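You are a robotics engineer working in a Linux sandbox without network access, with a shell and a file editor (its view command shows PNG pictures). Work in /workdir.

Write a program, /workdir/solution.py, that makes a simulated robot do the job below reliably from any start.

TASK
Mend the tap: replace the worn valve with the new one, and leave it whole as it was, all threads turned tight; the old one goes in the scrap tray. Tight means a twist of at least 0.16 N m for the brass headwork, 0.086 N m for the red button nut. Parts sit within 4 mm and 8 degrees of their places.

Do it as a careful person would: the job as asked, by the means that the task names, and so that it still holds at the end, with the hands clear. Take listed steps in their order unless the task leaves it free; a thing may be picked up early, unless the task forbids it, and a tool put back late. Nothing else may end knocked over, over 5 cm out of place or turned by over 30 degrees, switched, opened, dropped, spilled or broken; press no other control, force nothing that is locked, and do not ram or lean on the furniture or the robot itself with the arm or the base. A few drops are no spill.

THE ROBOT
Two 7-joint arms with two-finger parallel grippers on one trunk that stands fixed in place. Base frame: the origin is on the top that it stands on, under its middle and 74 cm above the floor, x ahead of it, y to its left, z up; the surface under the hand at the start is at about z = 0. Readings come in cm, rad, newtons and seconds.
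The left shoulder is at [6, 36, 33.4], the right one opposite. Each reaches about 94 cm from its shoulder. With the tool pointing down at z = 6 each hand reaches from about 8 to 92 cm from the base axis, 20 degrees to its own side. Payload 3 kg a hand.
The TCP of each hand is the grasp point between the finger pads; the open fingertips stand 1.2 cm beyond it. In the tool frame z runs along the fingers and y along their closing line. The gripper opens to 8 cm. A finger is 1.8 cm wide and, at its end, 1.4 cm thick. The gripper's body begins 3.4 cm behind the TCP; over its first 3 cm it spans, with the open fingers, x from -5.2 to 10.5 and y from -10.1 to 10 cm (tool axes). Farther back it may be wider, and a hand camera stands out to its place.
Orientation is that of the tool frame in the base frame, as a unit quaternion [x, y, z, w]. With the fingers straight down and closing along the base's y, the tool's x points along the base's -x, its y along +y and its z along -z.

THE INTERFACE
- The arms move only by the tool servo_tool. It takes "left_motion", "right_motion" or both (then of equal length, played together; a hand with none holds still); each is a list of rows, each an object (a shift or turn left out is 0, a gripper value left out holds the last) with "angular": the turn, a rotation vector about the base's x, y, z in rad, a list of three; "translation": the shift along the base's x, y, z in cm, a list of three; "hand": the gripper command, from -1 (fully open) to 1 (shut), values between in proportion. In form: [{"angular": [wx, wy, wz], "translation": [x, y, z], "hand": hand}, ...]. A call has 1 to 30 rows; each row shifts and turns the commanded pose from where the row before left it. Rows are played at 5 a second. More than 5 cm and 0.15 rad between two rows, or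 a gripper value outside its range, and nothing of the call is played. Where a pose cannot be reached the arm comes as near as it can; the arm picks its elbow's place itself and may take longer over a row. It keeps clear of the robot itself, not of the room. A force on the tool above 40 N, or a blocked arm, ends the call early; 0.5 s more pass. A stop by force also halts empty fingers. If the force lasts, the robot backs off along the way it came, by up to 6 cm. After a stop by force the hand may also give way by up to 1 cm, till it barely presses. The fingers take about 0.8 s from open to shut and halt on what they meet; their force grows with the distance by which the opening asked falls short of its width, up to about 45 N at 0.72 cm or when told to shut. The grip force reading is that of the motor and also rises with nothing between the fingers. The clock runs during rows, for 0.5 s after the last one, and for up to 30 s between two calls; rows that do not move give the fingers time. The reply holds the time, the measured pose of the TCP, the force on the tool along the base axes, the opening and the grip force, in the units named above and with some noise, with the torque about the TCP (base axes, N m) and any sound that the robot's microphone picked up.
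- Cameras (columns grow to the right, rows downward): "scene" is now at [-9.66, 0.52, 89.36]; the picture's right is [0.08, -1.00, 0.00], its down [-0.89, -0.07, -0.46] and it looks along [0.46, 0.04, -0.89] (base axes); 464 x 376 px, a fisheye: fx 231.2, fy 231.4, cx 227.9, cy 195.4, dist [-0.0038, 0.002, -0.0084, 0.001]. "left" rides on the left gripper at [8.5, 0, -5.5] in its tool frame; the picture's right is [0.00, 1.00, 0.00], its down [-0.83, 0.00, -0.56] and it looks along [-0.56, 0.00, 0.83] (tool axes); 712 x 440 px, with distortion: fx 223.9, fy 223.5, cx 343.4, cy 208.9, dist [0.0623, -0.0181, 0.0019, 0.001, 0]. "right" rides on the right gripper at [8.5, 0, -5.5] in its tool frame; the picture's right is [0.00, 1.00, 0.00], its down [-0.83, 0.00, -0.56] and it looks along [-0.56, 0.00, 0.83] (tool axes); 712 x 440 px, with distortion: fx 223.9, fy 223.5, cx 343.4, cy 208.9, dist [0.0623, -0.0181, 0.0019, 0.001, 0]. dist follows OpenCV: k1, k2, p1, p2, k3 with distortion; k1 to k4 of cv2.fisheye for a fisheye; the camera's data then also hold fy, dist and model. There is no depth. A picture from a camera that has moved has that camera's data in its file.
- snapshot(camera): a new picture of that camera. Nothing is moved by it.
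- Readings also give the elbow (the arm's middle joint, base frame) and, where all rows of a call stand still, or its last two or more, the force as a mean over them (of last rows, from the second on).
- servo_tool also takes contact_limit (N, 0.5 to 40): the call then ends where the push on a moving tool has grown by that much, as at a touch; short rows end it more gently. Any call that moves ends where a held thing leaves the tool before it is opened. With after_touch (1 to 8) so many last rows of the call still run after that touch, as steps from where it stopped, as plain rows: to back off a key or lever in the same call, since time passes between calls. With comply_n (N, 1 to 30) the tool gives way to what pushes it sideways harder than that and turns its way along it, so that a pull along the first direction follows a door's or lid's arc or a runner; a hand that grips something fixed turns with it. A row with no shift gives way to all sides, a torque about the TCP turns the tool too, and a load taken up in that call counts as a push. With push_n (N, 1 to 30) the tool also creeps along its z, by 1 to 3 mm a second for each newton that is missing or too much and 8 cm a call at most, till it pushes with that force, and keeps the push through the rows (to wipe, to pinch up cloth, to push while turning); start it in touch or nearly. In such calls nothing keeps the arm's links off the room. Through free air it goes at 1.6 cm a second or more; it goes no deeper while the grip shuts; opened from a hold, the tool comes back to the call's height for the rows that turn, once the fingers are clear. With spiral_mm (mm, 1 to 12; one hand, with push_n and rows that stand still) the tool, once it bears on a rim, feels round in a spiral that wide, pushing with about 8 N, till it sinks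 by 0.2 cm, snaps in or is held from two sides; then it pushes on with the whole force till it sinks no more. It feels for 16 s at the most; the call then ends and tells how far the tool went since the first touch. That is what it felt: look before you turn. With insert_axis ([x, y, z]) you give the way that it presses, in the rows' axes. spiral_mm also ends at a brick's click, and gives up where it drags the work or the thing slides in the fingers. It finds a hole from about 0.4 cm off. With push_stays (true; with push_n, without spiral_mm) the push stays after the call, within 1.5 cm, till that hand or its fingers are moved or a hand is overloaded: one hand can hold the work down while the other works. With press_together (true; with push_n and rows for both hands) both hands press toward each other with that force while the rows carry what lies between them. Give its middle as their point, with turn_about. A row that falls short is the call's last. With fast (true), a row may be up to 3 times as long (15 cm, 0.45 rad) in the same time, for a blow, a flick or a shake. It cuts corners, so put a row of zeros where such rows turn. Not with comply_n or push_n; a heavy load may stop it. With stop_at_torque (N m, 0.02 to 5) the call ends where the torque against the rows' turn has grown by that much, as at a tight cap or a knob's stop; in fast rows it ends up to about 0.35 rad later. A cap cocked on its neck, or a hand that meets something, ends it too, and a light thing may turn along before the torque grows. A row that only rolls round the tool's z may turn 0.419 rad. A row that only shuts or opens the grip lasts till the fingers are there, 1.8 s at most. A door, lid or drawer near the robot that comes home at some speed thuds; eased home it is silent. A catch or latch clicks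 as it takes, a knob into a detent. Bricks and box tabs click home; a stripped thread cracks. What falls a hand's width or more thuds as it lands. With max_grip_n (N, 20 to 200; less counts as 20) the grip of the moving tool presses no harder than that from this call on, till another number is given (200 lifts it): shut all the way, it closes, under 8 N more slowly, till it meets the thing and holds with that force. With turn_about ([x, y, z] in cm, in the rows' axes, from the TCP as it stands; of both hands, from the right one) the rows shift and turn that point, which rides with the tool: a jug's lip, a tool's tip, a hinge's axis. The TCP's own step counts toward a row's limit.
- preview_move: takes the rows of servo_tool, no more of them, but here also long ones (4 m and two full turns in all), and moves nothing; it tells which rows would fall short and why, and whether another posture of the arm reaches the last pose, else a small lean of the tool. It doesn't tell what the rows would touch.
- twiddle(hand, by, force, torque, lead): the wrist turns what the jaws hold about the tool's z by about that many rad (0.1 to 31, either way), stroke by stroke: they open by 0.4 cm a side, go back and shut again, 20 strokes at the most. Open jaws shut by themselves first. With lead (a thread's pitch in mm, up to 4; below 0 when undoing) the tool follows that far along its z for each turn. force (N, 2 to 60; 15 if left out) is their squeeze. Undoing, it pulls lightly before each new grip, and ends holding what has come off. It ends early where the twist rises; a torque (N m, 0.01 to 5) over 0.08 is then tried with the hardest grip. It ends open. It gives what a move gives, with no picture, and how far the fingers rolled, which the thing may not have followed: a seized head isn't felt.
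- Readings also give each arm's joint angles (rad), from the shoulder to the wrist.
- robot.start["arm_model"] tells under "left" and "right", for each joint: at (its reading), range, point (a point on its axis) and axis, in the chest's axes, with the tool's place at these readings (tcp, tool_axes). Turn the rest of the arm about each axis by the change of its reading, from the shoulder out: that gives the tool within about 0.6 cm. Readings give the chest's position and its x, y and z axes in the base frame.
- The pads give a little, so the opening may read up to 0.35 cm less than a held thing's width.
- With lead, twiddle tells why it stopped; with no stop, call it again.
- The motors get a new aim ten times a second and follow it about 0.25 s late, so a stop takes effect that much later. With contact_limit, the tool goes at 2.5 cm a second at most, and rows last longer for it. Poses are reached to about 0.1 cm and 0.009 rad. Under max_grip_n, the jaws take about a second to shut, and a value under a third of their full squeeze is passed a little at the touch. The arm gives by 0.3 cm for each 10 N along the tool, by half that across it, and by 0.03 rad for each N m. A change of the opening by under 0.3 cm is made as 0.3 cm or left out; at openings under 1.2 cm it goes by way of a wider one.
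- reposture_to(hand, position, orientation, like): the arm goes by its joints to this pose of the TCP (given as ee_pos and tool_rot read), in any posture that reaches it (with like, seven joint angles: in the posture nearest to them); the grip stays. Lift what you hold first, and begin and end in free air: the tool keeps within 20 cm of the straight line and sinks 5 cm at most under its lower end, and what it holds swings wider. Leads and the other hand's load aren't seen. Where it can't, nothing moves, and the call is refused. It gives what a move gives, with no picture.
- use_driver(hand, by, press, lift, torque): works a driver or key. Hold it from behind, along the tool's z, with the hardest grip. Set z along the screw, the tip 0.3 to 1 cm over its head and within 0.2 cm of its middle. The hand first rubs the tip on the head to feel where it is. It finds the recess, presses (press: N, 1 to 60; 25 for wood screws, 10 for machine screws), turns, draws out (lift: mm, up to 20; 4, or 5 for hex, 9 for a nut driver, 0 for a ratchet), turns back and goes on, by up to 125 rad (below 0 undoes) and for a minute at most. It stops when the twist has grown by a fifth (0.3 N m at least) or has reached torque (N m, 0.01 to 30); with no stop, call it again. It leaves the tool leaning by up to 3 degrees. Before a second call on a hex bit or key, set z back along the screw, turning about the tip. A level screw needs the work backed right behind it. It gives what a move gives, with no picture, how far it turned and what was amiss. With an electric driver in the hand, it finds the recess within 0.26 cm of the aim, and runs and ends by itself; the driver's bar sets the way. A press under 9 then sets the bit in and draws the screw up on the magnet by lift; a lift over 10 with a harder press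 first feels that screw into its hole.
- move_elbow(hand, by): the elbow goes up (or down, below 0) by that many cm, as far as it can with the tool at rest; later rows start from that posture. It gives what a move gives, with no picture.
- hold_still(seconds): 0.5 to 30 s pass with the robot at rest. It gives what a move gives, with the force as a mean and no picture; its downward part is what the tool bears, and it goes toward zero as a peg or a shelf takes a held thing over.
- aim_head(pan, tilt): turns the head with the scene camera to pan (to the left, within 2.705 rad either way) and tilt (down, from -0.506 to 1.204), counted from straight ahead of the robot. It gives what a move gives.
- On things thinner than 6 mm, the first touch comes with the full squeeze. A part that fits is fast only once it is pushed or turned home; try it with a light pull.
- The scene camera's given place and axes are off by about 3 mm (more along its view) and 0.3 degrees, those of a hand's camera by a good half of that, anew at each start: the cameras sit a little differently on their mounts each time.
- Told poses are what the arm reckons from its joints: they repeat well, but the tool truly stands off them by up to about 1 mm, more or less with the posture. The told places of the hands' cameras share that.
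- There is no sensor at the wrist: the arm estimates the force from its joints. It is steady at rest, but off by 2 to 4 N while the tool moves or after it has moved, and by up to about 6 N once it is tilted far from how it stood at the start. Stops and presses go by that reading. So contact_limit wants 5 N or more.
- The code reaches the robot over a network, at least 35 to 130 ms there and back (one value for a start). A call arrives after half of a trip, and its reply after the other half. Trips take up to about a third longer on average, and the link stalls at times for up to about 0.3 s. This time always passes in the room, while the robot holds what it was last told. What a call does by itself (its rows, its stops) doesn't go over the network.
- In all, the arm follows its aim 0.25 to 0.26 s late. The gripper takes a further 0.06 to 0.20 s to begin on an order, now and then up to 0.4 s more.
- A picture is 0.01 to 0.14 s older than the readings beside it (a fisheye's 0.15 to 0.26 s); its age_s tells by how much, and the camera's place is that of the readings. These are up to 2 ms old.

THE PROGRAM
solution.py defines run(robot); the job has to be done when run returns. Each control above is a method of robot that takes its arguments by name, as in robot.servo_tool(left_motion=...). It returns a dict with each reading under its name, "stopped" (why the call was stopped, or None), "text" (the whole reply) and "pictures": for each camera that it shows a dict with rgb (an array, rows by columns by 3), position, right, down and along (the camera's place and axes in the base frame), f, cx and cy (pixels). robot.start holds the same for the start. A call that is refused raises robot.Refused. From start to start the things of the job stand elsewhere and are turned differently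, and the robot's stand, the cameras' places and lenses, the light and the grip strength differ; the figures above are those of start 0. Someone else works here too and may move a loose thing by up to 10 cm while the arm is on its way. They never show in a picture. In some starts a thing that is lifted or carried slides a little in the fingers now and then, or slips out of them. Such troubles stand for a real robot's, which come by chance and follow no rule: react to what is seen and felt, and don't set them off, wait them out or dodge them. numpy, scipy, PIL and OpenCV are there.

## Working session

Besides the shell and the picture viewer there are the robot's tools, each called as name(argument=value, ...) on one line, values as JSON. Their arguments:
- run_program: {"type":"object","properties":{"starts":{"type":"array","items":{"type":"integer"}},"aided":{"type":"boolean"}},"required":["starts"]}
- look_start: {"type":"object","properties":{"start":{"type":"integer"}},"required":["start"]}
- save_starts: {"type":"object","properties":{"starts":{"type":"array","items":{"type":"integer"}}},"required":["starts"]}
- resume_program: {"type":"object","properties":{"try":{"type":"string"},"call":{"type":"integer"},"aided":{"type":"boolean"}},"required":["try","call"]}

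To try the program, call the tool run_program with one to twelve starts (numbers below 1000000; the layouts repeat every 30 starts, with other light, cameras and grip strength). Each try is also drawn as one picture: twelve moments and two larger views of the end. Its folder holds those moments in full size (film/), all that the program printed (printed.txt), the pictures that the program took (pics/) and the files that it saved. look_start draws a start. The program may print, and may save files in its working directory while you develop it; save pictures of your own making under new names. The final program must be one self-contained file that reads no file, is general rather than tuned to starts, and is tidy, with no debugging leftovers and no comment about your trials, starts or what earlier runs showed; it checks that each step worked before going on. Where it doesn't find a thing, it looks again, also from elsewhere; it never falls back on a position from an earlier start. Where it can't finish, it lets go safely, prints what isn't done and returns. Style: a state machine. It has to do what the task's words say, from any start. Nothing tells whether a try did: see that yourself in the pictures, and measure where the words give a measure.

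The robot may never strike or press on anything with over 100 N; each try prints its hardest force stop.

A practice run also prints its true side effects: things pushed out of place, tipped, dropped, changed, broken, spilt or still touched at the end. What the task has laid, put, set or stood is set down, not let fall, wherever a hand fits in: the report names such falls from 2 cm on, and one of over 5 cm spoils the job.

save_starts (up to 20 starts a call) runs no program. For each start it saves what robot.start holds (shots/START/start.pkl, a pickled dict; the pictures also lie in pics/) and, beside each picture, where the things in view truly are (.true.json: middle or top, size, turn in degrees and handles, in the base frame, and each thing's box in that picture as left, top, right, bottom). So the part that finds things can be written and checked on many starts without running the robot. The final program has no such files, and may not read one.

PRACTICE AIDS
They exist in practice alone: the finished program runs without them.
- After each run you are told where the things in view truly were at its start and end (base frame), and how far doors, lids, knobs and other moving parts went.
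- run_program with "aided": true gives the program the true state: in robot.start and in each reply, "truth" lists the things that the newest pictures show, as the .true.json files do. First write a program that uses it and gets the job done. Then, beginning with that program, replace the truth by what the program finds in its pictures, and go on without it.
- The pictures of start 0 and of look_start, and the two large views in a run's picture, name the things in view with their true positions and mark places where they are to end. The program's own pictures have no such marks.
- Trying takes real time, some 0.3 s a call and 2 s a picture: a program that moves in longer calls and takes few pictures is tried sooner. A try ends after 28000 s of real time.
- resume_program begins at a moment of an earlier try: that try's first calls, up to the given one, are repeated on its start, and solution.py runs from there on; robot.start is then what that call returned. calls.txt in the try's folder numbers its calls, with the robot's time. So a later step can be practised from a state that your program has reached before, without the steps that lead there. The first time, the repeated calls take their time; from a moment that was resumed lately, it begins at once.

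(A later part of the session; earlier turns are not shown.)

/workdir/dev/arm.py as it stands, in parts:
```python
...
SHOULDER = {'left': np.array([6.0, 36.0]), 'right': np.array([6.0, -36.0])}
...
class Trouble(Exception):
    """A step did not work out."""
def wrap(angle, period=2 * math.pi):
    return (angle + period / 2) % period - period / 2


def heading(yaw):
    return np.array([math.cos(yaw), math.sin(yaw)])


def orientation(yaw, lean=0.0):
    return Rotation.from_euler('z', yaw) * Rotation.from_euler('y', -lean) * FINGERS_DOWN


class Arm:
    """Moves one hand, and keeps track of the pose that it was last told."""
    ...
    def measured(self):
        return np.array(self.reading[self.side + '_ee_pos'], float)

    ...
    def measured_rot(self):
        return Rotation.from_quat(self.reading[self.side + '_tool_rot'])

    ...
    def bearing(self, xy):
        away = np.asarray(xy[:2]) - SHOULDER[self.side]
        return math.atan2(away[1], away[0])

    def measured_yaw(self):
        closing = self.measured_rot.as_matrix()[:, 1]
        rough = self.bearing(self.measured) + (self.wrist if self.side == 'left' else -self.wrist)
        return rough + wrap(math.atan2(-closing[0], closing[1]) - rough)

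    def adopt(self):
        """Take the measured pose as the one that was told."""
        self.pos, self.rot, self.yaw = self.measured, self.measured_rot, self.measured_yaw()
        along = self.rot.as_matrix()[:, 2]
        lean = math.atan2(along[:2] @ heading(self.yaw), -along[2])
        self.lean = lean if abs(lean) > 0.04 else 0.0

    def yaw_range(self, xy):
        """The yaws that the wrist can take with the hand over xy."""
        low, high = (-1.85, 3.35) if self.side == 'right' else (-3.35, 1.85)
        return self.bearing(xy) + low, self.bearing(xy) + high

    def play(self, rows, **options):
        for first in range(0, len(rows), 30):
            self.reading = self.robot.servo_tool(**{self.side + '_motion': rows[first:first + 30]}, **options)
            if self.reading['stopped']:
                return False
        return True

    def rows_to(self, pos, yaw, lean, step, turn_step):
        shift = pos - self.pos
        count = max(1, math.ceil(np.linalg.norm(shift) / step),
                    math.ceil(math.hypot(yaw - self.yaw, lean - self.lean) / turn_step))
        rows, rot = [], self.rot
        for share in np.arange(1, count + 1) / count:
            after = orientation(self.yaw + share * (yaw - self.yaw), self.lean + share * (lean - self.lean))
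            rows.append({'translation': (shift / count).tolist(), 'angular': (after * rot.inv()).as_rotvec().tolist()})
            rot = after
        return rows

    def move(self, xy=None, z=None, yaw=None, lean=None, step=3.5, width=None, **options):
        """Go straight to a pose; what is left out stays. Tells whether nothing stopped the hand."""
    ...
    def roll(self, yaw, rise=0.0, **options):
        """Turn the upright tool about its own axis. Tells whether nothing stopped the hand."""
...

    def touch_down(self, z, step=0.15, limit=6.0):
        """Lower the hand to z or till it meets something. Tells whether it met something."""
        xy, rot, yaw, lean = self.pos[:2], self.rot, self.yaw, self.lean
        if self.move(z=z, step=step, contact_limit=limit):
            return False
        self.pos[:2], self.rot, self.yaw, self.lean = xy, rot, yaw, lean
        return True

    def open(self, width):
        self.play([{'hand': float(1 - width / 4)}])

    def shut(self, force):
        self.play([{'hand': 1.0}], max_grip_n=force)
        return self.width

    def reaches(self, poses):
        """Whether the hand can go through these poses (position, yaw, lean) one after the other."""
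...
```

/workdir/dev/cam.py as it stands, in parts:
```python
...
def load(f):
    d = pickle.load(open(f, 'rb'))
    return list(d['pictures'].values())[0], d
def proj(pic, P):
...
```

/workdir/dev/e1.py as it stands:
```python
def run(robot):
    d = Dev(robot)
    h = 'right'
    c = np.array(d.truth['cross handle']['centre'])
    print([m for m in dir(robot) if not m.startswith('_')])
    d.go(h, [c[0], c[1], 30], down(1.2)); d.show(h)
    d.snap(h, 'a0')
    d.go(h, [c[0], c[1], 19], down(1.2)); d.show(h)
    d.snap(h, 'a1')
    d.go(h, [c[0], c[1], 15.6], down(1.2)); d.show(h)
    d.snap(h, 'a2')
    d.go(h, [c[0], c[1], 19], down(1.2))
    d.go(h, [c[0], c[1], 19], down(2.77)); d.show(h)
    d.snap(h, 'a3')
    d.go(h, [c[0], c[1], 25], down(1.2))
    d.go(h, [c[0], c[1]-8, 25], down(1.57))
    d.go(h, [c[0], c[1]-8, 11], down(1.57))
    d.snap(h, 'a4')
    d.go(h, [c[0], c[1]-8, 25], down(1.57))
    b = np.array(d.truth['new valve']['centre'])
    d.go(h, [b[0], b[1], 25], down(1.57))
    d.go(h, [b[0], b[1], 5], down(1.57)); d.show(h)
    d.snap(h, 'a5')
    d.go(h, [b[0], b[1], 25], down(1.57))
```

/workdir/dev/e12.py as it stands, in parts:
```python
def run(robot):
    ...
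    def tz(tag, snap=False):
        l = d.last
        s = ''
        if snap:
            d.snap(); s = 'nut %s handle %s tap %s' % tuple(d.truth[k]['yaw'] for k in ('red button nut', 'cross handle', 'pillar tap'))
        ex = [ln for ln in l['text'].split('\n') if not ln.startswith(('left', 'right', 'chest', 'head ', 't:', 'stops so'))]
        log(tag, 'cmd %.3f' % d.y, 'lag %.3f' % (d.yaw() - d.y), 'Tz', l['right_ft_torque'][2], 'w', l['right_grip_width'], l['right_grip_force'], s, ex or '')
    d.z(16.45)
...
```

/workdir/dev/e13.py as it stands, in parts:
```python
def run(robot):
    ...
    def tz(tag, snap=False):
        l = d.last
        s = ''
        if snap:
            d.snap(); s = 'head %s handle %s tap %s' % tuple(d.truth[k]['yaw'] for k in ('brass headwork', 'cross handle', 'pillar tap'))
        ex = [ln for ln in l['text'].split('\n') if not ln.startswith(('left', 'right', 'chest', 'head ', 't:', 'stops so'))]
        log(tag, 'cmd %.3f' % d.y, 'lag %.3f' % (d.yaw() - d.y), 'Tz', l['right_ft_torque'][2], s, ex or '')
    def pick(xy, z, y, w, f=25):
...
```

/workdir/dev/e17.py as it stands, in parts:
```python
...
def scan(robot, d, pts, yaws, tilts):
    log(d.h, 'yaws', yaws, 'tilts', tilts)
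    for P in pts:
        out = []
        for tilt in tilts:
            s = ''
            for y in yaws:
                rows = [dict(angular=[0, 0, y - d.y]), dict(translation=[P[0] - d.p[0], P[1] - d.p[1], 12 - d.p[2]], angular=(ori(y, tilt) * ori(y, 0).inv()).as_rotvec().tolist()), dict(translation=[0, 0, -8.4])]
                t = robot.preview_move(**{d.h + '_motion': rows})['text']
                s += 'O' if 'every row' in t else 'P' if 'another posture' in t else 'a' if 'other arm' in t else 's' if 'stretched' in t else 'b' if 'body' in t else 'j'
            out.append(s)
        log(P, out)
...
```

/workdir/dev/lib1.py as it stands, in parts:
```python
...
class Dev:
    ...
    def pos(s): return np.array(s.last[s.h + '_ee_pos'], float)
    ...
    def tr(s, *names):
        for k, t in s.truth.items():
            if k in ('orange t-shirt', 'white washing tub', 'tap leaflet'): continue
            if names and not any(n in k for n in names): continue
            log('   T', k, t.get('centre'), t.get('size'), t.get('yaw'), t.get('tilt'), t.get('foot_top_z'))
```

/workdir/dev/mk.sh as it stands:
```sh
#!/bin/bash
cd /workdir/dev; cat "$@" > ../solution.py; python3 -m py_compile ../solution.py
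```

```bash
cd /workdir/dev; cat > j1.py <<'E'
import pickle
LOG = open('log.txt', 'w')
def log(*a):
    print(*a, file=LOG); LOG.flush()
def r2(v): return np.round(np.asarray(v, float), 2).tolist()

@dataclass
class Part:
    name: str
    on_tap: float      # TCP height to grip it on the tap
    foot: float        # its lowest point on the tap
    on_table: float    # TCP height over its foot when picked up
    width: float
    opening: float
    clear: float
    turns: int = 0
    pitch: float = 0.0

NUT = Part('red button nut', 16.5, 15.0, 1.4, 1.8, 2.9, 19.5, 6, 0.095)
HANDLE = Part('cross handle', 15.05, 13.7, 1.38, 2.9, 6.0, 19.5)
COLLAR = Part('black spindle collar', 13.9, 12.5, 1.4, 2.0, 3.2, 19.0)
COVER = Part('bell cover', 12.25, 9.5, 2.7, 4.0, 5.4, 20.5)
HEAD = Part('brass headwork', 12.4, 8.9, 3.5, 1.7, 2.5, 18.0, 3, 0.2)
WORN = Part('worn valve', 11.0, 8.1, 2.9, 0.58, 2.0, 16.0)
NEW = Part('new valve', 11.0, 8.1, 2.9, 0.58, 2.5, 16.0)

class Job:
    def __init__(s, robot):
        s.robot = robot; s.T = {}; s.n = 0
        s.arm = Arm(robot, 'right', robot.start)
        s.note(robot.start); s.touches = []
    def note(s, rep):
        for t in rep.get('truth', []) or []:
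            old = s.T.get(t['name']); t['seen'] = s.n
            c = t.get('centre') or t.get('top')
            if old is not None:
                o = old.get('centre') or old.get('top')
                if np.linalg.norm(np.subtract(c, o)) > 0.25 and t['name'] != getattr(s, 'busy', None) and t['name'] != 'orange t-shirt':
                    log('   MOVED', t['name'], o, '->', c, t.get('yaw'), t.get('tilt'))
            s.T[t['name']] = t
    def c(s, name):
        t = s.T[name]; return np.array(t.get('centre') or t.get('top'), float)
    def snap(s, tag, cam='right'):
        rep = s.robot.snapshot(camera=cam); s.n += 1; s.note(rep)
        pic = dict(rep['pictures'][cam]); ok, pic['rgb'] = cv2.imencode('.png', pic['rgb'])
        pickle.dump(dict(pic=pic, truth=rep.get('truth'), known=dict(s.T), reading={k: v for k, v in s.arm.reading.items() if k.startswith('right') or k == 't'}), open('%03d_%s.pk' % (s.n, tag), 'wb'))
    def show(s, tag):
        a = s.arm; r = a.reading
        log('%6.1f' % r['t'], tag, r2(a.measured), 'err', r2(a.measured - a.pos), 'yaw %.2f' % a.measured_yaw(), 'F', r['right_wrist_force'], 'Tz', r['right_ft_torque'][2], 'w', a.width, 'gf', r['right_grip_force'], (r['stopped'] or '')[:100])
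    def inhand(s, part, tag):
        s.snap(tag + '_' + part.name.split()[-1]); t = s.T.get(part.name)
        if t is None or t['seen'] != s.n: log('   INHAND', tag, part.name, 'not seen', s.arm.width); return None
        off = s.arm.measured_rot.inv().apply(s.c(part.name) - s.arm.measured)
        log('   INHAND', tag, part.name, r2(off), 'relyaw', round(wrap(t['yaw'] - math.degrees(s.arm.measured_yaw()), 360)), 'tilt', t.get('tilt'), 'w', s.arm.width, 'at', t['centre'], t['size'])
        return off
    def fly(s, xy, z, yaw=None, lean=0.0, width=None):
        a = s.arm
        if yaw is not None and abs(yaw - a.yaw) > 1.2 and a.lean == 0:
            lo, hi = a.yaw_range(a.pos); a.roll(float(np.clip(yaw, lo, hi)))
        if not a.move(xy, z, yaw, lean, width=width):
            s.show('FLY STOPPED'); raise Trouble('stopped in flight')
    def creep(s, xy, z, tag=''):
        a = s.arm; errs = []
        for level in (z + 0.9, z + 0.4, z):
            if not a.move(xy, level, step=2.0): s.show('CREEP STOPPED'); raise Trouble('creep')
            errs.append(r2(a.measured - a.pos)); a.pos = a.measured
        log('   creep', tag, errs)
    def touch(s):
        a = s.arm; s.touches.append((a.measured[:2], a.measured_yaw()))
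    def touch_axis(s):
        A = np.array([heading(y + math.pi / 2) for p, y in s.touches]); b = np.array([heading(y + math.pi / 2) @ p for p, y in s.touches])
        x = np.linalg.lstsq(A, b, rcond=None)[0]
        log('   touch axis', r2(x), 'res', r2(A @ x - b), 'truth', r2(s.axis)); s.touches = []
        return x
    def view_tap(s, tag, yaw, z=21.0):
        s.fly(s.axis + 5 * heading(yaw), z, yaw, width=8.0 if s.arm.width < 6 else None); s.snap('tap_' + tag)
    def unscrew(s, part):
        a = s.arm; lo, hi = a.yaw_range(s.axis); total = 0
        s.fly(s.axis, part.clear + 1, lo, width=part.opening)
        s.creep(s.axis, part.on_tap + (0.5 if part is HEAD else 0))
        if part is HEAD:
            a.touch_down(11.9, 0.1); s.show('touch hex'); a.move(z=a.measured[2] + 0.12)
        for k in range(part.turns * 2):
            a.shut(200 if k == 0 else 25); s.touch()
            if k == 0:
                s.show('first grip'); a.roll(lo + 0.5, step=0.1); s.show('broke')
            a.roll(hi, rise=part.pitch * min(hi - lo, max(0, part.turns * 2 * math.pi - total)) / 2 / math.pi); total += hi - lo; s.touch()
            if total > (part.turns + 0.05) * 2 * math.pi:
                z = a.pos[2]
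                if a.move(z=z + 0.4, step=0.1, contact_limit=6): break
                s.show('still on'); a.move(s.axis, z)
            a.open(part.opening); a.roll(lo)
        s.show('off after %d' % (k + 1)); s.fine = s.touch_axis()
    def take(s, part, yaw, lean=0.0):
        a = s.arm
        s.fly(s.axis, part.clear, yaw, lean, width=part.opening)
        if part is COVER:
            s.creep(s.axis, 12.7); a.touch_down(11.9, 0.1); s.show('palm'); a.move(z=a.measured[2] + 0.03)
        else: s.creep(s.axis, part.on_tap + 0.5 * abs(lean))
        a.shut(22); s.show('grip ' + part.name)
    def carry(s, part, xy, z, yaw, lean=0.0):
        a = s.arm
        a.move(z=a.pos[2] + 1.5, step=0.5); a.move(z=part.clear, step=1.5); first = s.inhand(part, 'up')
        s.fly(xy, z, yaw, lean); second = s.inhand(part, 'there')
        if a.width < part.width * 0.6 or second is None or np.linalg.norm(second) > 3:
            s.show('DROPPED'); s.after_drop(part)
        if first is not None and np.linalg.norm(first - second) > 0.15: log('   SLID', r2(second - first))
        return second
    def after_drop(s, part):
        a = s.arm; s.busy = None
        a.move(z=30, width=8); s.snap('drop'); s.robot.hold_still(seconds=3); s.snap('drop'); s.snap('drop', 'scene')
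        s.fly([30, -5], 35, 0.0); s.snap('drop'); log('   LIES', s.T[part.name])
        p = s.c(part.name)
        if 20 < p[0] < 60 and p[2] > 0: s.fly(p[:2] + [6, 0], 20, 0.0); s.snap('drop')
        raise Trouble('dropped')
    def put(s, part, xy, yaw, floor=0.0, lean=0.0):
        a = s.arm
        s.carry(part, xy, part.clear, yaw, lean)
        a.move(z=floor + part.on_table + 0.8); s.inhand(part, 'low')
        a.touch_down(floor + part.on_table - 0.6, 0.12); s.show('down'); a.move(z=a.measured[2] + 0.03)
        a.open(part.opening + 0.6); a.move(z=12 if part is HEAD else 8.5); s.busy = None
        if lean == 0: a.move(xy + 6 * heading(yaw), width=8.0)
        s.snap('parked_' + part.name.split()[-1]); log('   parked', s.T[part.name]['centre'], s.T[part.name]['yaw'], s.T[part.name].get('tilt'), 'aim', r2(xy))
        a.move(z=20)
    def pick(s, part, yaw):
        a = s.arm; xy = s.c(part.name)[:2]
        for k in range(3):
            s.fly(xy + 6 * heading(yaw), 20, yaw, width=8.0); a.move(z=12 if part is HEAD else 8.5); s.snap('find_' + part.name.split()[-1])
            new = s.c(part.name)[:2]; far = np.linalg.norm(new - xy); xy = new
            if far < 1: break
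        s.busy = part.name
        if part is HANDLE: yaw += wrap(math.radians(s.T[part.name]['yaw'] + 45) - yaw, math.pi / 2)
        a.move(xy, yaw=yaw, width=part.opening + 0.4); s.creep(xy, part.on_table, 'pick')
        a.shut(22); s.show('grip1'); s.touch()
        if part is not HANDLE:
            a.open(part.opening); a.roll(a.yaw + math.pi / 2); a.shut(22); s.show('grip2'); s.touch()
        s.touches = []
    def offset_xy(s, off):
        if off is None: return s.axis
        d = s.arm.measured_rot.apply(off)[:2]
        return s.axis - d if np.linalg.norm(d) > 0.12 else s.axis
    def fit(s, part, yaw, start, lean=0.0):
        a = s.arm
        off = s.carry(part, s.axis, part.clear, yaw, lean)
        s.creep(s.offset_xy(off), start, 'fit'); s.inhand(part, 'over')
        a.touch_down(part.on_tap - (0.5 if part is not COVER else 0.3), 0.15); s.show('fit ' + part.name)
        if a.measured[2] > part.on_tap + (0.9 if part.turns else 0.35) + 0.5 * abs(lean):
            s.inhand(part, 'stuck')
            a.play([{}] * 3, push_n=8, spiral_mm=3, insert_axis=[0, 0, -1]); a.adopt(); s.show('spiral'); log([l for l in a.reading['text'].split('\n') if not l.startswith(('left', 'right', 'chest', 'head '))])
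    def leave(s, part, tag):
        a = s.arm
        a.move(z=a.measured[2] + 0.03); a.open(part.opening); a.move(z=21, step=2); s.busy = None
        s.view_tap(tag, float(np.clip(a.yaw, 0, 3.5))); t = s.T.get(part.name); log('   placed', t['centre'], t['yaw'], t.get('tilt'))
    def screw(s, part):
        a = s.arm; lo, hi = a.yaw_range(s.axis); y0 = a.yaw
        a.roll(lo, push_n=4); total = y0 - lo; s.show('engage'); z = a.pos[2]
        free = a.move(z=z + 0.4, step=0.1, contact_limit=6); s.show('pull')
        if free: log('   NOT ENGAGED'); raise Trouble('engage')
        a.move(s.axis, z + 0.05)
        while True:
            a.open(part.opening); a.roll(hi)
            left = part.turns * 2 * math.pi - total
            if left < hi - lo - 1.0: break
            turn = min(hi - lo, left - 1.2)
            a.shut(22); a.roll(hi - turn, rise=-part.pitch * turn / 2 / math.pi); total += turn
        a.shut(200); s.show('left %.2f' % left)
        if left > 1.0: a.roll(hi - left + 0.8, rise=-part.pitch * (left - 0.8) / 2 / math.pi)
        for k in range(12):
            a.roll(a.yaw - 0.12, step=0.06); s.snap('tight'); t = s.T.get(part.name)
            log('     to go %.2f' % (left - (hi - a.yaw)), 'Tz', a.reading['right_ft_torque'][2], 'lag %.3f' % (a.measured_yaw() - a.yaw), 'w', a.width, t['yaw'], t['centre'][2])
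    def plan(s, xy, z, cands):
        a = s.arm
        for yaw, lean in cands:
            if a.reaches([(np.array([*xy, 17.0]), yaw, lean), (np.array([*xy, z - 0.4]), yaw, lean)]): return yaw, lean
        raise Trouble('no pose')
    def run(s):
        a = s.arm
        left = Arm(s.robot, 'left', s.robot.start); left.move(z=46); left.move([38, 50], 46, 0.0)
        a.move(z=max(a.pos[2], 38)); s.snap('scene', 'scene')
        s.fly([24, 0], 38, 0.0); s.snap('survey'); s.fly([40, -20], 36, 0.0); s.snap('survey'); s.fly([32, 20], 36, 0.6); s.snap('survey')
        s.axis = s.c(NUT.name)[:2]; hy = math.radians(s.T[HANDLE.name]['yaw']); log('axis', s.axis, 'handle', s.T[HANDLE.name]['yaw'])
        lo, hi = a.yaw_range(s.axis)
        for y in (0.0, math.pi):
            s.view_tap('whole', y); s.axis = s.c(NUT.name)[:2]
        s.fly(s.axis, 19.5, math.pi); s.snap('tap_axis'); a.roll(math.pi / 2); s.snap('tap_axis'); a.roll(0.0); s.snap('tap_axis')
        tub = s.c('white washing tub'); tray = s.c('scrap'); slots = []
        G = np.array([[x, y] for x in range(20, 70) for y in range(-50, 10)], float)
        dtub = np.hypot(np.maximum(abs(G[:, 0] - tub[0]) - 11.5, 0), np.maximum(abs(G[:, 1] - tub[1]) - 15, 0))
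        ok = (dtub > 12.5) & (np.linalg.norm(G - tray[:2], axis=1) > 13) & (G[:, 1] > tub[1] - 48) & (G[:, 0] < tub[0] + 8) & (np.linalg.norm(G - SHOULDER['right'], axis=1) > 31) & (np.linalg.norm(G - s.axis, axis=1) > 20)
        for k in range(5):
            d = np.where(ok, np.linalg.norm(G - s.axis, axis=1), 1e3); i = np.argmin(d); assert ok[i]
            slots.append(G[i]); ok &= np.linalg.norm(G - G[i], axis=1) > 7.5
        log('slots', r2(slots))
        s.busy = NUT.name; s.unscrew(NUT); s.axis = s.fine; s.put(NUT, slots[4], 1.5)
        hyaw = 1.5 + wrap(hy + math.pi / 4 - 1.5, math.pi / 2)
        for part, slot, yaw in ((HANDLE, 3, hyaw), (COLLAR, 2, 1.5), (COVER, 1, 1.5)):
            s.view_tap(part.name.split()[-1], 1.5); s.busy = part.name; s.take(part, yaw); s.put(part, slots[slot], 1.5)
        s.view_tap('headwork', 1.5); s.busy = HEAD.name; s.unscrew(HEAD); s.axis = s.fine; s.put(HEAD, slots[0], 1.5)
        s.view_tap('worn', 1.5)
        tray = s.c('scrap'); b = a.bearing(tray); spot = tray[:2] + 2.0 * heading(b)
        yaw, lean = s.plan(spot, 3.3, [(b + r, l) for l in (0, -0.2, -0.35, -0.5) for r in (0, 0.4, -0.4)]); log('tray pose', yaw, lean)
        s.busy = WORN.name; s.take(WORN, 0.8, lean); s.put(WORN, spot, yaw, 0.4 + 0.5 * abs(lean), lean)
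        s.fly([30, 15], 24, 0.0); s.snap('empty'); 
        v = s.c(NEW.name)
        for k in range(3):
            yaw, lean = s.plan(v[:2], v[2] + 1.2, [(y, l) for l in (0, -0.2, -0.35, -0.5, -0.65) for y in (0, -0.3, 0.3, -0.6)]); log('valve pose', r2(v), yaw, lean)
            s.fly(v[:2], 17, yaw, lean, width=4); a.move(z=v[2] + 6); s.snap('find_valve')
            far = np.linalg.norm(s.c(NEW.name) - v); v = s.c(NEW.name)
            if far < 1: break
            a.move(z=20)
        s.busy = NEW.name; a.open(2.5); s.creep(v[:2], v[2] + 1.25 + 0.5 * abs(lean)); a.shut(22); s.show('grip valve')
        NEW.clear = 17
        s.fit(NEW, 0.3, 13.0, lean); s.leave(NEW, 'new')
        s.pick(HEAD, 1.0); s.fit(HEAD, 2.5, 15.5); s.screw(HEAD); s.leave(HEAD, 'head2')
        s.pick(COVER, 1.0); s.fit(COVER, 2.5, 16.5); s.leave(COVER, 'cover2')
        s.pick(COLLAR, 1.0); s.fit(COLLAR, 2.5, 17.2); s.leave(COLLAR, 'collar2')
        sq = math.radians(s.T[HEAD.name]['yaw'])
        s.pick(HANDLE, 1.5); s.fit(HANDLE, 1.5 + wrap(sq + math.pi / 4 - 1.5, math.pi / 2), 17.3); s.leave(HANDLE, 'handle2')
        s.pick(NUT, 1.0); s.fit(NUT, 3.5, 17.5); s.screw(NUT); s.leave(NUT, 'nut2')
        a.move(z=32); s.show('end')

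def run(robot):
    job = Job(robot)
    try: job.run()
    except Trouble as e: log('TROUBLE', e); print('TROUBLE', e)
E
./mk.sh arm.py j1.py
```

```text
(no output)
```

run_program(starts=[14], aided=true)

```text
start 14: the program ran to its end; ended at 520 s after 405 calls; force stops 0; side effects: tp button is still touched; picture: runs/021_start14/film.png
truly, at the start (base frame, cm): pillar tap middle [27.9, 20.2, 4.8], turned -66.0 degrees; bell cover middle [29.3, 20.8, 11.0], turned -66.0 degrees; black spindle collar middle [29.3, 20.8, 13.1], turned -66.0 degrees; cross handle middle [29.3, 20.8, 14.4], turned -66.0 degrees; red button nut middle [29.3, 20.8, 15.6], turned -66.0 degrees; scrap top [23.1, -11.4, 0.4], turned -102.0 degrees; tap leaflet middle [42.5, 58.7, 13.3], turned -91.0 degrees; spares board middle [22.0, 42.0, 0.5], turned -90.0 degrees; orange t-shirt middle [54.3, 18.9, 3.6], its own corners (two of the hem, then the upper outer ends) [[46.4, 18.5, 0.5], [53.6, 19.3, 0.5], [59.2, 9.1, 0.5], [48.8, 26.6, 0.5]], the middle of its top edge [62.7, 16.6, 0.9], 21% lying open; white washing tub middle [54.0, 18.0, 4.5], turned -90.0 degrees
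truly, at the end (base frame, cm): pillar tap middle [27.9, 20.2, 4.8], turned -66.0 degrees; bell cover middle [29.3, 20.8, 11.0], turned -72.0 degrees; black spindle collar middle [29.3, 20.7, 13.1], turned -59.0 degrees; cross handle middle [29.4, 20.8, 14.4], turned -76.0 degrees; red button nut middle [29.3, 20.8, 16.1], turned 158.0 degrees; worn valve middle [24.2, -9.8, 2.1], turned -57.0 degrees; scrap top [23.1, -11.4, 0.4], turned -102.0 degrees; spares board middle [22.0, 42.0, 0.5], turned -90.0 degrees; orange t-shirt middle [54.3, 18.9, 3.6], its own corners (two of the hem, then the upper outer ends) [[46.4, 18.5, 0.5], [53.6, 19.3, 0.5], [59.2, 9.1, 0.5], [48.8, 26.6, 0.5]], the middle of its top edge [62.7, 16.6, 0.9], 21% lying open; white washing tub middle [54.0, 18.0, 4.5], turned -90.0 degrees; scrap tray middle [23.1, -11.4, 1.3], turned -102.0 degrees; tap leaflet middle [42.5, 58.7, 13.3], turned -91.0 degrees
TROUBLE engage
```

```bash
cd /workdir; cut -c1-190 runs/021_start14/log.txt
```

```text
axis [29.3 20.8] handle -66.0
slots [[20.0, 3.0], [30.0, 0.0], [36.0, -8.0], [44.0, -10.0], [36.0, -16.0]]
   creep  [[-0.1, 0.01, 0.02], [0.01, -0.03, 0.02], [0.01, -0.02, -0.02]]
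  26.0 first grip [29.33, 20.81, 16.5] err [0.02, 0.03, 0.02] yaw -0.67 F [0.4, 1.7, 2.0] Tz 0.19 w 1.79 gf 43.7 
  27.6 broke [29.33, 20.81, 16.51] err [0.02, 0.03, 0.03] yaw -0.17 F [-1.0, 1.1, 1.3] Tz 0.06 w 1.79 gf 44.0 
  97.7 off after 8 [29.32, 20.84, 17.85] err [0.01, 0.06, 0.4] yaw 4.53 F [-0.7, 0.0, -0.5] Tz -0.06 w 1.79 gf 25.6 
   touch axis [29.35, 20.79] res [0.0, -0.02, -0.0, -0.01, 0.0, -0.01, 0.01, 0.0, -0.02, 0.03, 0.01, 0.01, -0.02, -0.01, 0.01, 0.01] truth [29.3, 20.8]
   INHAND up red button nut [-0.04, -0.08, 1.38] relyaw -106 tilt 0 w 1.79 at [29.2, 20.8, 18.5] [1.9, 1.9, 1.2]
   INHAND there red button nut [-0.07, 0.08, 1.38] relyaw -106 tilt 0 w 1.79 at [35.9, -15.9, 18.5] [1.9, 1.9, 1.2]
   SLID [-0.02, 0.16, -0.0]
   INHAND low red button nut [0.0, 0.16, 1.33] relyaw -106 tilt 0 w 1.79 at [35.9, -15.9, 1.3] [1.9, 1.9, 1.2]
 109.0 down [36.0, -15.94, 1.98] err [0.0, 0.06, 0.0] yaw 1.50 F [-0.4, 0.5, 0.2] Tz 0.06 w 1.79 gf 25.7 stopped in row 8 (right hand): the force on the tool changed by as much as was asked;
   MOVED red button nut [35.9, -15.9, 1.3] -> [36.0, -15.9, 0.6] -20.0 0
   parked [36.0, -15.9, 0.6] -20.0 0 aim [36.0, -16.0]
   creep  [[-0.02, 0.04, -0.0], [-0.01, -0.0, 0.03], [0.05, -0.02, -0.05]]
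 123.7 grip cross handle [29.4, 20.76, 14.99] err [0.0, -0.01, -0.01] yaw 1.20 F [-0.8, 0.0, 1.7] Tz 0.15 w 2.94 gf 21.3 
   INHAND up cross handle [0.03, 0.05, 0.52] relyaw -135 tilt 0 w 2.94 at [29.3, 20.8, 19.0] [5.8, 5.8, 1.3]
   INHAND there cross handle [-0.03, 0.09, 0.61] relyaw -135 tilt 0 w 2.94 at [43.9, -10.0, 18.9] [5.8, 5.8, 1.3]
   INHAND low cross handle [-0.01, 0.1, 0.62] relyaw -135 tilt 0 w 2.94 at [43.9, -10.0, 1.6] [5.8, 5.8, 1.3]
 133.2 down [43.96, -9.98, 1.26] err [-0.04, 0.02, 0.0] yaw 1.50 F [-0.4, -0.6, 1.3] Tz 0.26 w 2.94 gf 20.7 stopped in row 11 (right hand): the force on the tool changed by as much as was as
   MOVED cross handle [43.9, -10.0, 1.6] -> [43.9, -10.0, 0.7] -49.0 0
   parked [43.9, -10.0, 0.7] -49.0 0 aim [44.0, -10.0]
   creep  [[-0.0, -0.0, -0.04], [0.01, -0.0, 0.07], [-0.01, 0.01, 0.0]]
 147.1 grip black spindle collar [29.33, 20.81, 13.88] err [-0.01, 0.01, -0.02] yaw 1.50 F [0.8, 1.0, 0.5] Tz 0.13 w 2.02 gf 21.5 
   INHAND up black spindle collar [0.08, 0.03, 0.75] relyaw -153 tilt 0 w 2.02 at [29.3, 20.7, 18.3] [2.0, 2.1, 1.2]
   INHAND there black spindle collar [-0.01, 0.03, 0.81] relyaw -153 tilt 0 w 2.02 at [36.0, -8.0, 18.2] [2.0, 2.1, 1.2]
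   INHAND low black spindle collar [0.02, 0.05, 0.7] relyaw -153 tilt 0 w 2.02 at [35.9, -8.1, 1.4] [2.0, 2.1, 1.2]
 156.4 down [35.98, -8.02, 1.35] err [-0.02, -0.02, 0.0] yaw 1.50 F [0.5, 0.1, 0.6] Tz 0.1 w 2.02 gf 21.2 stopped in row 9 (right hand): the force on the tool changed by as much as was asked
   MOVED black spindle collar [35.9, -8.1, 1.4] -> [35.9, -8.0, 0.6] -67.0 0
   parked [35.9, -8.0, 0.6] -67.0 0 aim [36.0, -8.0]
   creep  [[-0.08, -0.0, -0.03], [0.04, -0.03, 0.02], [-0.05, -0.01, -0.01]]
 171.6 palm [29.31, 20.87, 12.2] err [0.01, 0.09, 0.0] yaw 1.50 F [-0.7, 0.5, 1.7] Tz 0.12 w 5.3 gf 0.1 stopped in row 8 (right hand): the force on the tool changed by as much as was asked; 
 174.0 grip bell cover [29.3, 20.87, 12.2] err [0.0, 0.09, -0.03] yaw 1.50 F [-0.8, 0.8, 1.3] Tz 0.12 w 3.96 gf 20.1 
   INHAND up bell cover [0.06, 0.06, 1.21] relyaw -153 tilt 0 w 3.96 at [29.3, 20.8, 19.3] [4.0, 4.2, 3.0]
   INHAND there bell cover [0.03, 0.05, 1.16] relyaw -153 tilt 0 w 3.96 at [30.0, 0.0, 19.3] [4.0, 4.2, 3.0]
   INHAND low bell cover [0.06, 0.04, 1.18] relyaw -153 tilt 0 w 3.96 at [30.0, 0.0, 2.3] [4.0, 4.2, 3.0]
 182.8 down [30.11, 0.03, 2.69] err [0.11, 0.03, 0.0] yaw 1.50 F [-0.8, 0.5, 1.4] Tz 0.09 w 3.96 gf 20.4 stopped in row 9 (right hand): the force on the tool changed by as much as was asked;
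   MOVED bell cover [30.0, 0.0, 2.3] -> [30.1, 0.0, 1.5] -67.0 0
   parked [30.1, 0.0, 1.5] -67.0 0 aim [30.0, 0.0]
   creep  [[0.09, 0.11, 0.03], [-0.05, -0.0, -0.01], [0.06, -0.03, 0.08]]
 198.3 touch hex [29.39, 20.77, 12.37] err [-0.02, 0.01, 0.0] yaw -0.67 F [-1.0, -0.2, 0.9] Tz 0.18 w 2.47 gf 0.0 stopped in row 9 (right hand): the force on the tool changed by as much as w
 200.2 first grip [29.37, 20.78, 12.46] err [-0.04, 0.02, -0.03] yaw -0.67 F [-0.9, -0.1, -0.1] Tz 0.04 w 1.76 gf 44.4 
 201.8 broke [29.34, 20.8, 12.51] err [-0.07, 0.04, 0.02] yaw -0.18 F [0.8, 0.6, 1.1] Tz -0.13 w 1.69 gf 44.3 
 233.2 off after 4 [29.36, 20.79, 13.37] err [-0.05, 0.03, -0.12] yaw 4.53 F [0.4, 1.2, -0.5] Tz -0.03 w 1.78 gf 26.1 
   touch axis [29.36, 20.79] res [-0.0, 0.01, 0.0, -0.0, 0.0, -0.01, -0.0, -0.01] truth [29.35, 20.79]
   INHAND up brass headwork [0.06, -0.05, 0.24] relyaw 117 tilt 0 w 1.78 at [29.3, 20.8, 17.7] [2.6, 3.0, 6.7]
   INHAND there brass headwork [0.07, 0.05, 0.26] relyaw 116 tilt 0 w 1.78 at [19.9, 2.9, 17.7] [2.6, 3.0, 6.7]
   INHAND low brass headwork [0.1, 0.05, 0.22] relyaw 116 tilt 0 w 1.78 at [19.9, 2.9, 4.0] [2.6, 3.0, 6.7]
 243.9 down [19.96, 3.01, 3.54] err [-0.04, 0.01, 0.0] yaw 1.50 F [-0.6, 1.1, 1.1] Tz 0.16 w 1.78 gf 25.9 stopped in row 9 (right hand): the force on the tool changed by as much as was asked
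   MOVED brass headwork [19.9, 2.9, 4.0] -> [19.9, 2.9, 3.3] -158.0 0
   parked [19.9, 2.9, 3.3] -158.0 0 aim [20.0, 3.0]
tray pose 0.9633517288072486 0
   creep  [[-0.06, 0.02, 0.04], [-0.02, 0.05, 0.03], [-0.03, -0.08, -0.04]]
 258.6 grip worn valve [29.41, 20.71, 10.96] err [0.08, 0.0, 0.0] yaw 0.80 F [-1.0, 0.4, 0.7] Tz 0.16 w 0.55 gf 22.7 
   INHAND up worn valve [0.03, -0.0, 1.25] relyaw -112 tilt 0 w 0.55 at [29.4, 20.7, 14.8] [2.1, 2.1, 3.3]
   INHAND there worn valve [0.04, 0.05, 1.17] relyaw -112 tilt 0 w 0.55 at [24.2, -9.8, 14.8] [2.1, 2.1, 3.3]
   INHAND low worn valve [0.05, -0.04, 1.23] relyaw -112 tilt 0 w 0.55 at [24.2, -9.8, 2.9] [2.1, 2.1, 3.3]
 267.8 down [24.29, -9.72, 3.23] err [0.05, 0.04, 0.0] yaw 0.96 F [0.2, 0.4, 2.7] Tz 0.19 w 0.55 gf 22.8 stopped in row 9 (right hand): the force on the tool changed by as much as was asked;
   MOVED worn valve [24.2, -9.8, 2.9] -> [24.2, -9.8, 2.1] -57.0 0
   parked [24.2, -9.8, 2.1] -57.0 0 aim [24.24, -9.76]
valve pose [22.0, 42.0, 2.6] -0.3 -0.35
   creep  [[-0.01, -0.06, -0.05], [-0.04, 0.02, 0.02], [0.06, -0.01, 0.01]]
 287.6 grip valve [22.07, 41.99, 4.03] err [0.01, 0.0, -0.01] yaw -0.30 F [-0.4, 1.1, 1.3] Tz 0.18 w 0.51 gf 22.5 
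   INHAND up new valve [-0.49, -0.01, 1.42] relyaw -73 tilt 0 w 0.51 at [22.0, 42.0, 15.5] [2.1, 2.1, 3.3]
   INHAND there new valve [-0.53, 0.04, 1.44] relyaw -73 tilt 0 w 0.51 at [29.3, 20.8, 15.5] [2.1, 2.1, 3.3]
   creep fit [[-0.07, 0.04, -0.05], [0.07, 0.01, 0.05], [-0.06, -0.08, 0.0]]
   INHAND over new valve [-0.51, -0.01, 1.41] relyaw -73 tilt 0 w 0.51 at [29.3, 20.7, 11.5] [2.1, 2.1, 3.3]
 299.5 fit new valve [29.29, 20.81, 11.24] err [-0.01, 0.1, 0.0] yaw 0.30 F [0.9, 0.7, 3.0] Tz 0.25 w 0.51 gf 22.9 stopped in row 14 (right hand): the force on the tool changed by as much as
   MOVED new valve [29.3, 20.7, 11.5] -> [29.3, 20.8, 9.8] -56.0 0
   placed [29.3, 20.8, 9.8] -56.0 0
   creep pick [[0.03, -0.03, -0.02], [-0.04, 0.03, -0.03], [0.02, 0.0, 0.02]]
 313.4 grip1 [19.92, 2.9, 3.52] err [0.0, 0.0, 0.0] yaw 1.00 F [-0.1, 0.8, 0.6] Tz 0.14 w 1.76 gf 20.7 
 317.0 grip2 [19.91, 2.98, 3.5] err [-0.01, 0.08, -0.02] yaw 2.57 F [0.3, 0.5, 1.6] Tz 0.04 w 1.76 gf 21.6 
   INHAND up brass headwork [0.02, 0.11, 0.13] relyaw 53 tilt 0 w 1.76 at [19.9, 2.8, 17.9] [2.6, 3.0, 6.7]
   INHAND there brass headwork [-0.06, 0.05, 0.13] relyaw 53 tilt 0 w 1.76 at [29.3, 20.8, 17.8] [2.6, 3.0, 6.7]
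   creep fit [[0.02, 0.05, 0.03], [0.0, -0.09, -0.02], [0.03, 0.01, -0.01]]
   INHAND over brass headwork [-0.07, 0.05, 0.19] relyaw 53 tilt 0 w 1.76 at [29.3, 20.8, 15.3] [2.6, 3.0, 6.7]
 329.5 fit brass headwork [29.33, 20.82, 12.97] err [-0.06, 0.02, 0.0] yaw 2.50 F [0.1, 0.3, 1.6] Tz 0.11 w 1.74 gf 20.7 stopped in row 19 (right hand): the force on the tool changed by as m
 332.4 engage [29.36, 20.8, 12.89] err [-0.03, 0.0, 0.0] yaw -0.67 F [-0.3, -3.3, 3.4] Tz 0.13 w 1.72 gf 20.0 
 334.2 pull [29.35, 20.8, 12.89] err [0.0, 0.0, 0.0] yaw -0.67 F [0.0, -0.4, 0.8] Tz 0.12 w 1.72 gf 19.1 stopped in row 5 (right hand): the force on the tool changed by as much as was asked;
 367.8 left 1.20 [29.38, 20.83, 12.56] err [0.02, 0.04, 0.08] yaw 4.53 F [-0.2, 0.1, -0.1] Tz -0.01 w 1.7 gf 44.0 
     to go 0.68 Tz 0.12 lag -0.002 w 1.7 -131.0 12.3
     to go 0.56 Tz 0.02 lag -0.002 w 1.7 -138.0 12.3
     to go 0.44 Tz -0.04 lag 0.004 w 1.7 -144.0 12.3
     to go 0.32 Tz 0.22 lag 0.005 w 1.7 -151.0 12.3
     to go 0.20 Tz 0.23 lag 0.008 w 1.7 -156.0 12.3
     to go 0.08 Tz 0.37 lag 0.014 w 1.7 -160.0 12.3
     to go -0.04 Tz 0.38 lag 0.009 w 1.72 -166.0 12.3
     to go -0.16 Tz 0.22 lag 0.009 w 1.72 -166.0 12.3
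     to go -0.28 Tz 0.2 lag 0.009 w 1.74 -166.0 12.3
     to go -0.40 Tz 0.15 lag 0.005 w 1.74 -166.0 12.3
     to go -0.52 Tz 0.13 lag 0.006 w 1.72 -166.0 12.3
     to go -0.64 Tz 0.04 lag 0.003 w 1.66 -166.0 12.3
   placed [29.3, 20.8, 12.3] -166.0 0
   creep pick [[-0.09, 0.08, 0.03], [0.06, -0.05, 0.05], [0.04, 0.03, -0.03]]
 399.9 grip1 [30.14, 0.02, 2.66] err [0.0, -0.01, -0.01] yaw 1.01 F [-0.5, 0.1, 1.8] Tz 0.09 w 3.86 gf 19.7 
 403.9 grip2 [30.11, 0.0, 2.69] err [-0.03, -0.03, 0.02] yaw 2.57 F [-0.2, 1.0, 1.3] Tz 0.16 w 4.02 gf 20.2 
   INHAND up bell cover [-0.01, -0.01, 1.21] relyaw 145 tilt 0 w 4.02 at [30.1, 0.0, 19.3] [4.0, 4.2, 3.0]
   INHAND there bell cover [-0.03, 0.11, 1.21] relyaw 145 tilt 0 w 4.02 at [29.2, 20.7, 19.2] [4.0, 4.2, 3.0]
   creep fit [[-0.06, 0.02, -0.07], [0.04, -0.02, 0.0], [-0.01, 0.0, 0.05]]
   INHAND over bell cover [0.0, 0.07, 1.25] relyaw 145 tilt 0 w 4.02 at [29.4, 20.8, 15.3] [4.0, 4.2, 3.0]
 417.6 fit bell cover [29.44, 20.89, 13.69] err [-0.01, 0.03, 0.0] yaw 2.50 F [-1.0, -0.5, 0.1] Tz 0.19 w 4.02 gf 20.2 stopped in row 21 (right hand): the force on the tool changed by as muc
   INHAND stuck bell cover [-0.03, 0.01, 1.19] relyaw 145 tilt 0 w 4.02 at [29.4, 20.9, 12.5] [4.0, 4.2, 3.0]
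 420.8 spiral [29.42, 20.79, 12.17] err [0.0, 0.0, 0.0] yaw 2.50 F [0.9, 0.3, 0.1] Tz 0.1 w 4.02 gf 20.0 stopped in row 3 (right hand): it sank and bears again, or is held from two sides; th
['t: 420.8', 'the right tool went since the first touch: [-0.02, -0.09, -1.51]', 'stopped in row 3 (right hand): it sank and bears again, or is held from two sides; the commanded pose is now
   MOVED bell cover [29.4, 20.9, 12.5] -> [29.4, 20.8, 11.0] -72.0 0
   placed [29.4, 20.8, 11.0] -72.0 0
   creep pick [[-0.03, 0.0, 0.03], [-0.03, -0.02, 0.01], [0.02, 0.06, -0.03]]
 436.4 grip1 [35.92, -7.94, 1.37] err [0.0, 0.0, 0.0] yaw 1.00 F [0.6, 0.8, 1.2] Tz 0.15 w 1.96 gf 21.1 
 440.1 grip2 [35.95, -7.98, 1.38] err [0.03, -0.04, 0.01] yaw 2.57 F [-0.8, 0.7, 0.5] Tz 0.01 w 2.03 gf 22.0 
   INHAND up black spindle collar [-0.08, 0.1, 0.77] relyaw 145 tilt 0 w 2.03 at [35.8, -8.0, 18.3] [2.0, 2.1, 1.2]
   INHAND there black spindle collar [-0.04, 0.11, 0.77] relyaw 158 tilt 0 w 1.98 at [29.3, 20.7, 18.2] [2.0, 2.1, 1.2]
   creep fit [[0.01, -0.06, 0.05], [0.01, -0.03, -0.02], [0.02, 0.01, -0.03]]
   INHAND over black spindle collar [-0.06, 0.05, 0.77] relyaw 158 tilt 0 w 1.98 at [29.3, 20.8, 16.4] [2.0, 2.1, 1.2]
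 455.0 fit black spindle collar [29.36, 20.83, 13.89] err [-0.02, 0.03, 0.0] yaw 2.50 F [-0.5, -0.6, 1.6] Tz 0.11 w 1.98 gf 18.8 stopped in row 26 (right hand): the force on the tool changed
   MOVED black spindle collar [29.3, 20.8, 16.4] -> [29.3, 20.8, 13.1] -58.0 0
   placed [29.3, 20.8, 13.1] -58.0 0
   creep pick [[0.01, 0.0, -0.05], [0.01, 0.04, -0.03], [0.02, -0.03, 0.04]]
 470.9 grip1 [43.91, -10.03, 1.41] err [-0.01, 0.0, -0.01] yaw 1.50 F [-0.8, 0.7, 1.1] Tz 0.12 w 2.95 gf 19.9 
   INHAND up cross handle [-0.02, -0.01, 0.73] relyaw -135 tilt 0 w 2.94 at [43.9, -10.0, 18.8] [5.8, 5.8, 1.3]
   INHAND there cross handle [0.11, 0.01, 0.72] relyaw -135 tilt 0 w 2.94 at [29.2, 20.7, 18.7] [5.8, 5.8, 1.3]
   creep fit [[-0.01, -0.01, 0.0], [-0.07, -0.01, -0.02], [0.03, -0.03, 0.0]]
   INHAND over cross handle [0.05, -0.04, 0.8] relyaw -135 tilt 0 w 2.94 at [29.4, 20.7, 16.5] [5.8, 5.8, 1.3]
 484.8 fit cross handle [29.39, 20.79, 15.13] err [0.0, 0.03, 0.0] yaw 1.03 F [0.1, 0.9, 2.6] Tz 0.23 w 2.94 gf 18.9 stopped in row 18 (right hand): the force on the tool changed by as much 
   MOVED cross handle [29.4, 20.7, 16.5] -> [29.4, 20.8, 14.4] -76.0 0
   placed [29.4, 20.8, 14.4] -76.0 0
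   creep pick [[-0.06, 0.05, -0.05], [-0.03, -0.03, 0.05], [-0.04, -0.04, -0.02]]
 499.7 grip1 [35.96, -15.95, 1.38] err [0.0, -0.01, 0.0] yaw 1.00 F [0.0, 0.4, 0.6] Tz 0.13 w 1.83 gf 20.9 
 503.7 grip2 [36.01, -15.95, 1.41] err [0.05, -0.01, 0.03] yaw 2.57 F [-0.5, 0.0, 1.0] Tz -0.04 w 1.79 gf 20.7 
   INHAND up red button nut [-0.09, 0.01, 0.88] relyaw -166 tilt 0 w 1.79 at [36.0, -15.9, 18.6] [1.9, 1.9, 1.2]
   INHAND there red button nut [-0.09, 0.1, 0.87] relyaw -166 tilt 0 w 1.79 at [29.3, 20.8, 18.6] [1.9, 1.9, 1.2]
   creep fit [[0.11, -0.04, -0.06], [-0.03, 0.11, 0.04], [-0.03, -0.01, 0.05]]
   INHAND over red button nut [-0.07, -0.02, 0.85] relyaw -167 tilt 0 w 1.79 at [29.3, 20.9, 16.7] [1.9, 1.9, 1.2]
 515.3 fit red button nut [29.44, 20.81, 16.97] err [0.06, -0.09, 0.0] yaw 3.50 F [0.3, -1.0, 1.3] Tz 0.21 w 1.78 gf 20.4 stopped in row 5 (right hand): the force on the tool changed by as m
 518.8 engage [29.32, 20.84, 16.91] err [-0.06, -0.06, 0.0] yaw -0.67 F [-4.3, -2.7, 4.0] Tz 0.17 w 1.78 gf 21.2 
 520.2 pull [29.33, 20.83, 16.91] err [-0.05, -0.07, -0.4] yaw -0.67 F [-3.4, -0.2, -3.3] Tz 0.12 w 1.78 gf 20.5 
   NOT ENGAGED
TROUBLE engage
```

```bash
cd /workdir; sed -n '12,13p;22,24p' runs/021_start14/calls.txt | cut -c1-330; du -sh runs/021_start14; df -h /workdir | tail -1; ls runs/021_start14/pics | head -5; python3 - <<'E'
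import json,glob
f=sorted(glob.glob('/workdir/runs/021_start14/pics/*.json'))[6]
print(f, open(f).read()[:600])
E
```

```text
12 13.0 s snapshot
13 15.2 s servo_tool
22 22.4 s servo_tool
23 23.4 s servo_tool
24 24.2 s servo_tool
71M	runs/021_start14
/dev/vda        252G  1.8G   80G   3% /
000_left.json
000_left.png
000_right.json
000_right.png
000_scene.json
/workdir/runs/021_start14/pics/011_right.json {"position": [24.95, 15.21, 41.51], "right": [-0.561, 0.8279, -0.0005], "down": [0.6864, 0.4654, 0.5588], "along": [0.4628, 0.3132, -0.8293], "f": 223.9, "cx": 343.4, "cy": 208.9, "fy": 223.5, "dist": [0.0623, -0.0181, 0.0019, 0.001, 0], "model": "radial", "age_s": 0.028}
```

```bash
cd /workdir/dev; python3 - <<'E'
s=open('arm.py').read()
a=s.index('    def rows_to'); b=s.index('    def touch_down')
s=s[:a]+'''    def follow(self, pos, yaw, lean, count, rolling=False, width=None, **options):
        """Play evenly spaced rows to a pose, each rounded so that the rounding does not add up."""
        rows, at, rot = [], self.pos, self.rot
        for share in np.arange(1, count + 1) / count:
            turned = share * (yaw - self.yaw)
            if rolling:
                aim = self.rot * Rotation.from_euler('z', -turned)
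            else:
                aim = orientation(self.yaw + turned, self.lean + share * (lean - self.lean))
            shift = np.round(self.pos + share * (pos - self.pos) - at, 2)
            turn = np.round((aim * rot.inv()).as_rotvec(), 3)
            rows.append({'translation': shift.tolist(), 'angular': turn.tolist()})
            at, rot = at + shift, Rotation.from_rotvec(turn) * rot
        if width is not None:
            rows[0]['hand'] = float(1 - width / 4)
        if not self.play(rows, **options):
            self.adopt()
            return False
        self.pos, self.rot, self.yaw, self.lean = at, rot, yaw, lean
        if 'push_n' in options:
            self.pos[2] = self.measured[2]
        return True

    def move(self, xy=None, z=None, yaw=None, lean=None, step=3.5, **options):
        """Go straight to a pose; what is left out stays. Tells whether nothing stopped the hand."""
        pos = np.append(self.pos[:2] if xy is None else xy[:2], self.pos[2] if z is None else z)
        yaw, lean = self.yaw if yaw is None else yaw, self.lean if lean is None else lean
        count = max(1, math.ceil(np.linalg.norm(pos - self.pos) / step - 1e-6),
                    math.ceil(math.hypot(yaw - self.yaw, lean - self.lean) / 0.125))
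        return self.follow(pos, yaw, lean, count, **options)

    def roll(self, yaw, rise=0.0, step=0.4, **options):
        """Turn the upright tool about its own axis. Tells whether nothing stopped the hand."""
        count = max(1, math.ceil(abs(yaw - self.yaw) / step - 1e-6))
        return self.follow(self.pos + [0, 0, rise], yaw, 0.0, count, rolling=True, **options)

'''+s[b:]
open('arm.py','w').write(s)
s=open('j1.py').read()
s=s.replace("""        for level in (z + 0.9, z + 0.4, z):
            if not a.move(xy, level, step=2.0): s.show('CREEP STOPPED'); raise Trouble('creep')
            errs.append(r2(a.measured - a.pos)); a.pos = a.measured
""","""        for level in (z + 0.6, z):
            if not a.move(xy, level, step=2.0): s.show('CREEP STOPPED'); raise Trouble('creep')
            errs.append(r2(a.measured - a.pos))
            if level > z: a.pos = a.pos + 0.4 * (a.measured - a.pos)
""")
s=s.replace("if a.move(z=z + 0.4, step=0.1, contact_limit=6): break","m = a.measured[2]; a.move(z=z + 0.4, step=0.1, contact_limit=8)\n                if a.measured[2] - m > 0.25: break")
s=s.replace("free = a.move(z=z + 0.4, step=0.1, contact_limit=6); s.show('pull')","a.move(z=z + 0.4, step=0.1, contact_limit=8); s.show('pull'); free = a.measured[2] - z > 0.22")
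s=s.replace("""        for k in range(12):
            a.roll(a.yaw - 0.12, step=0.06); s.snap('tight'); t = s.T.get(part.name)
            log('     to go %.2f' % (left - (hi - a.yaw)), 'Tz', a.reading['right_ft_torque'][2], 'lag %.3f' % (a.measured_yaw() - a.yaw), 'w', a.width, t['yaw'], t['centre'][2])
""","""        out = []
        for k in range(10):
            a.roll(a.yaw - 0.15, step=0.075)
            out.append('%.2f:%.2f/%d' % (left - (hi - a.yaw), a.reading['right_ft_torque'][2], 1000 * (a.measured_yaw() - a.yaw)))
        log('   TIGHT', part.name, 'contact yaw', s.cyaw, ' '.join(out))
""")
s=s.replace("lo, hi = a.yaw_range(s.axis); y0 = a.yaw","lo, hi = a.yaw_range(s.axis); y0 = a.yaw; s.cyaw = s.T[part.name]['yaw']")
s=s.replace("if first is not None and np.linalg.norm(first - second) > 0.15","if first is not None and np.linalg.norm(first - second) > 0.22")
s=s.replace("a.open(part.opening + 0.6); a.move(z=12 if part is HEAD else 8.5); s.busy = None","a.open(part.opening + 0.6); a.move(z=12 if part is HEAD else 8.5)")
s=s.replace("        a.move(z=20)\n    def pick","        a.move(z=20); s.busy = None\n    def pick")
s=s.replace("a.move(z=21, step=2); s.busy = None","a.move(z=21, step=2)").replace("log('   placed', t['centre'], t['yaw'], t.get('tilt'))","log('   placed', t['centre'], t['yaw'], t.get('tilt')); s.busy = None")
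s=s.replace("s.fly([30, 15], 24, 0.0); s.snap('empty'); ","s.fly([30, 15], 24, 0.0); s.snap('empty'); s.fly([32, 28], 26, 0.3); s.snap('board')")
s=s.replace("for y in (0, -0.3, 0.3, -0.6)]","for y in (0, -0.3, 0.3, -0.6, -0.8)]")
open('j1.py','w').write(s)
E
./mk.sh arm.py j1.py
```

```text
(no output)
```

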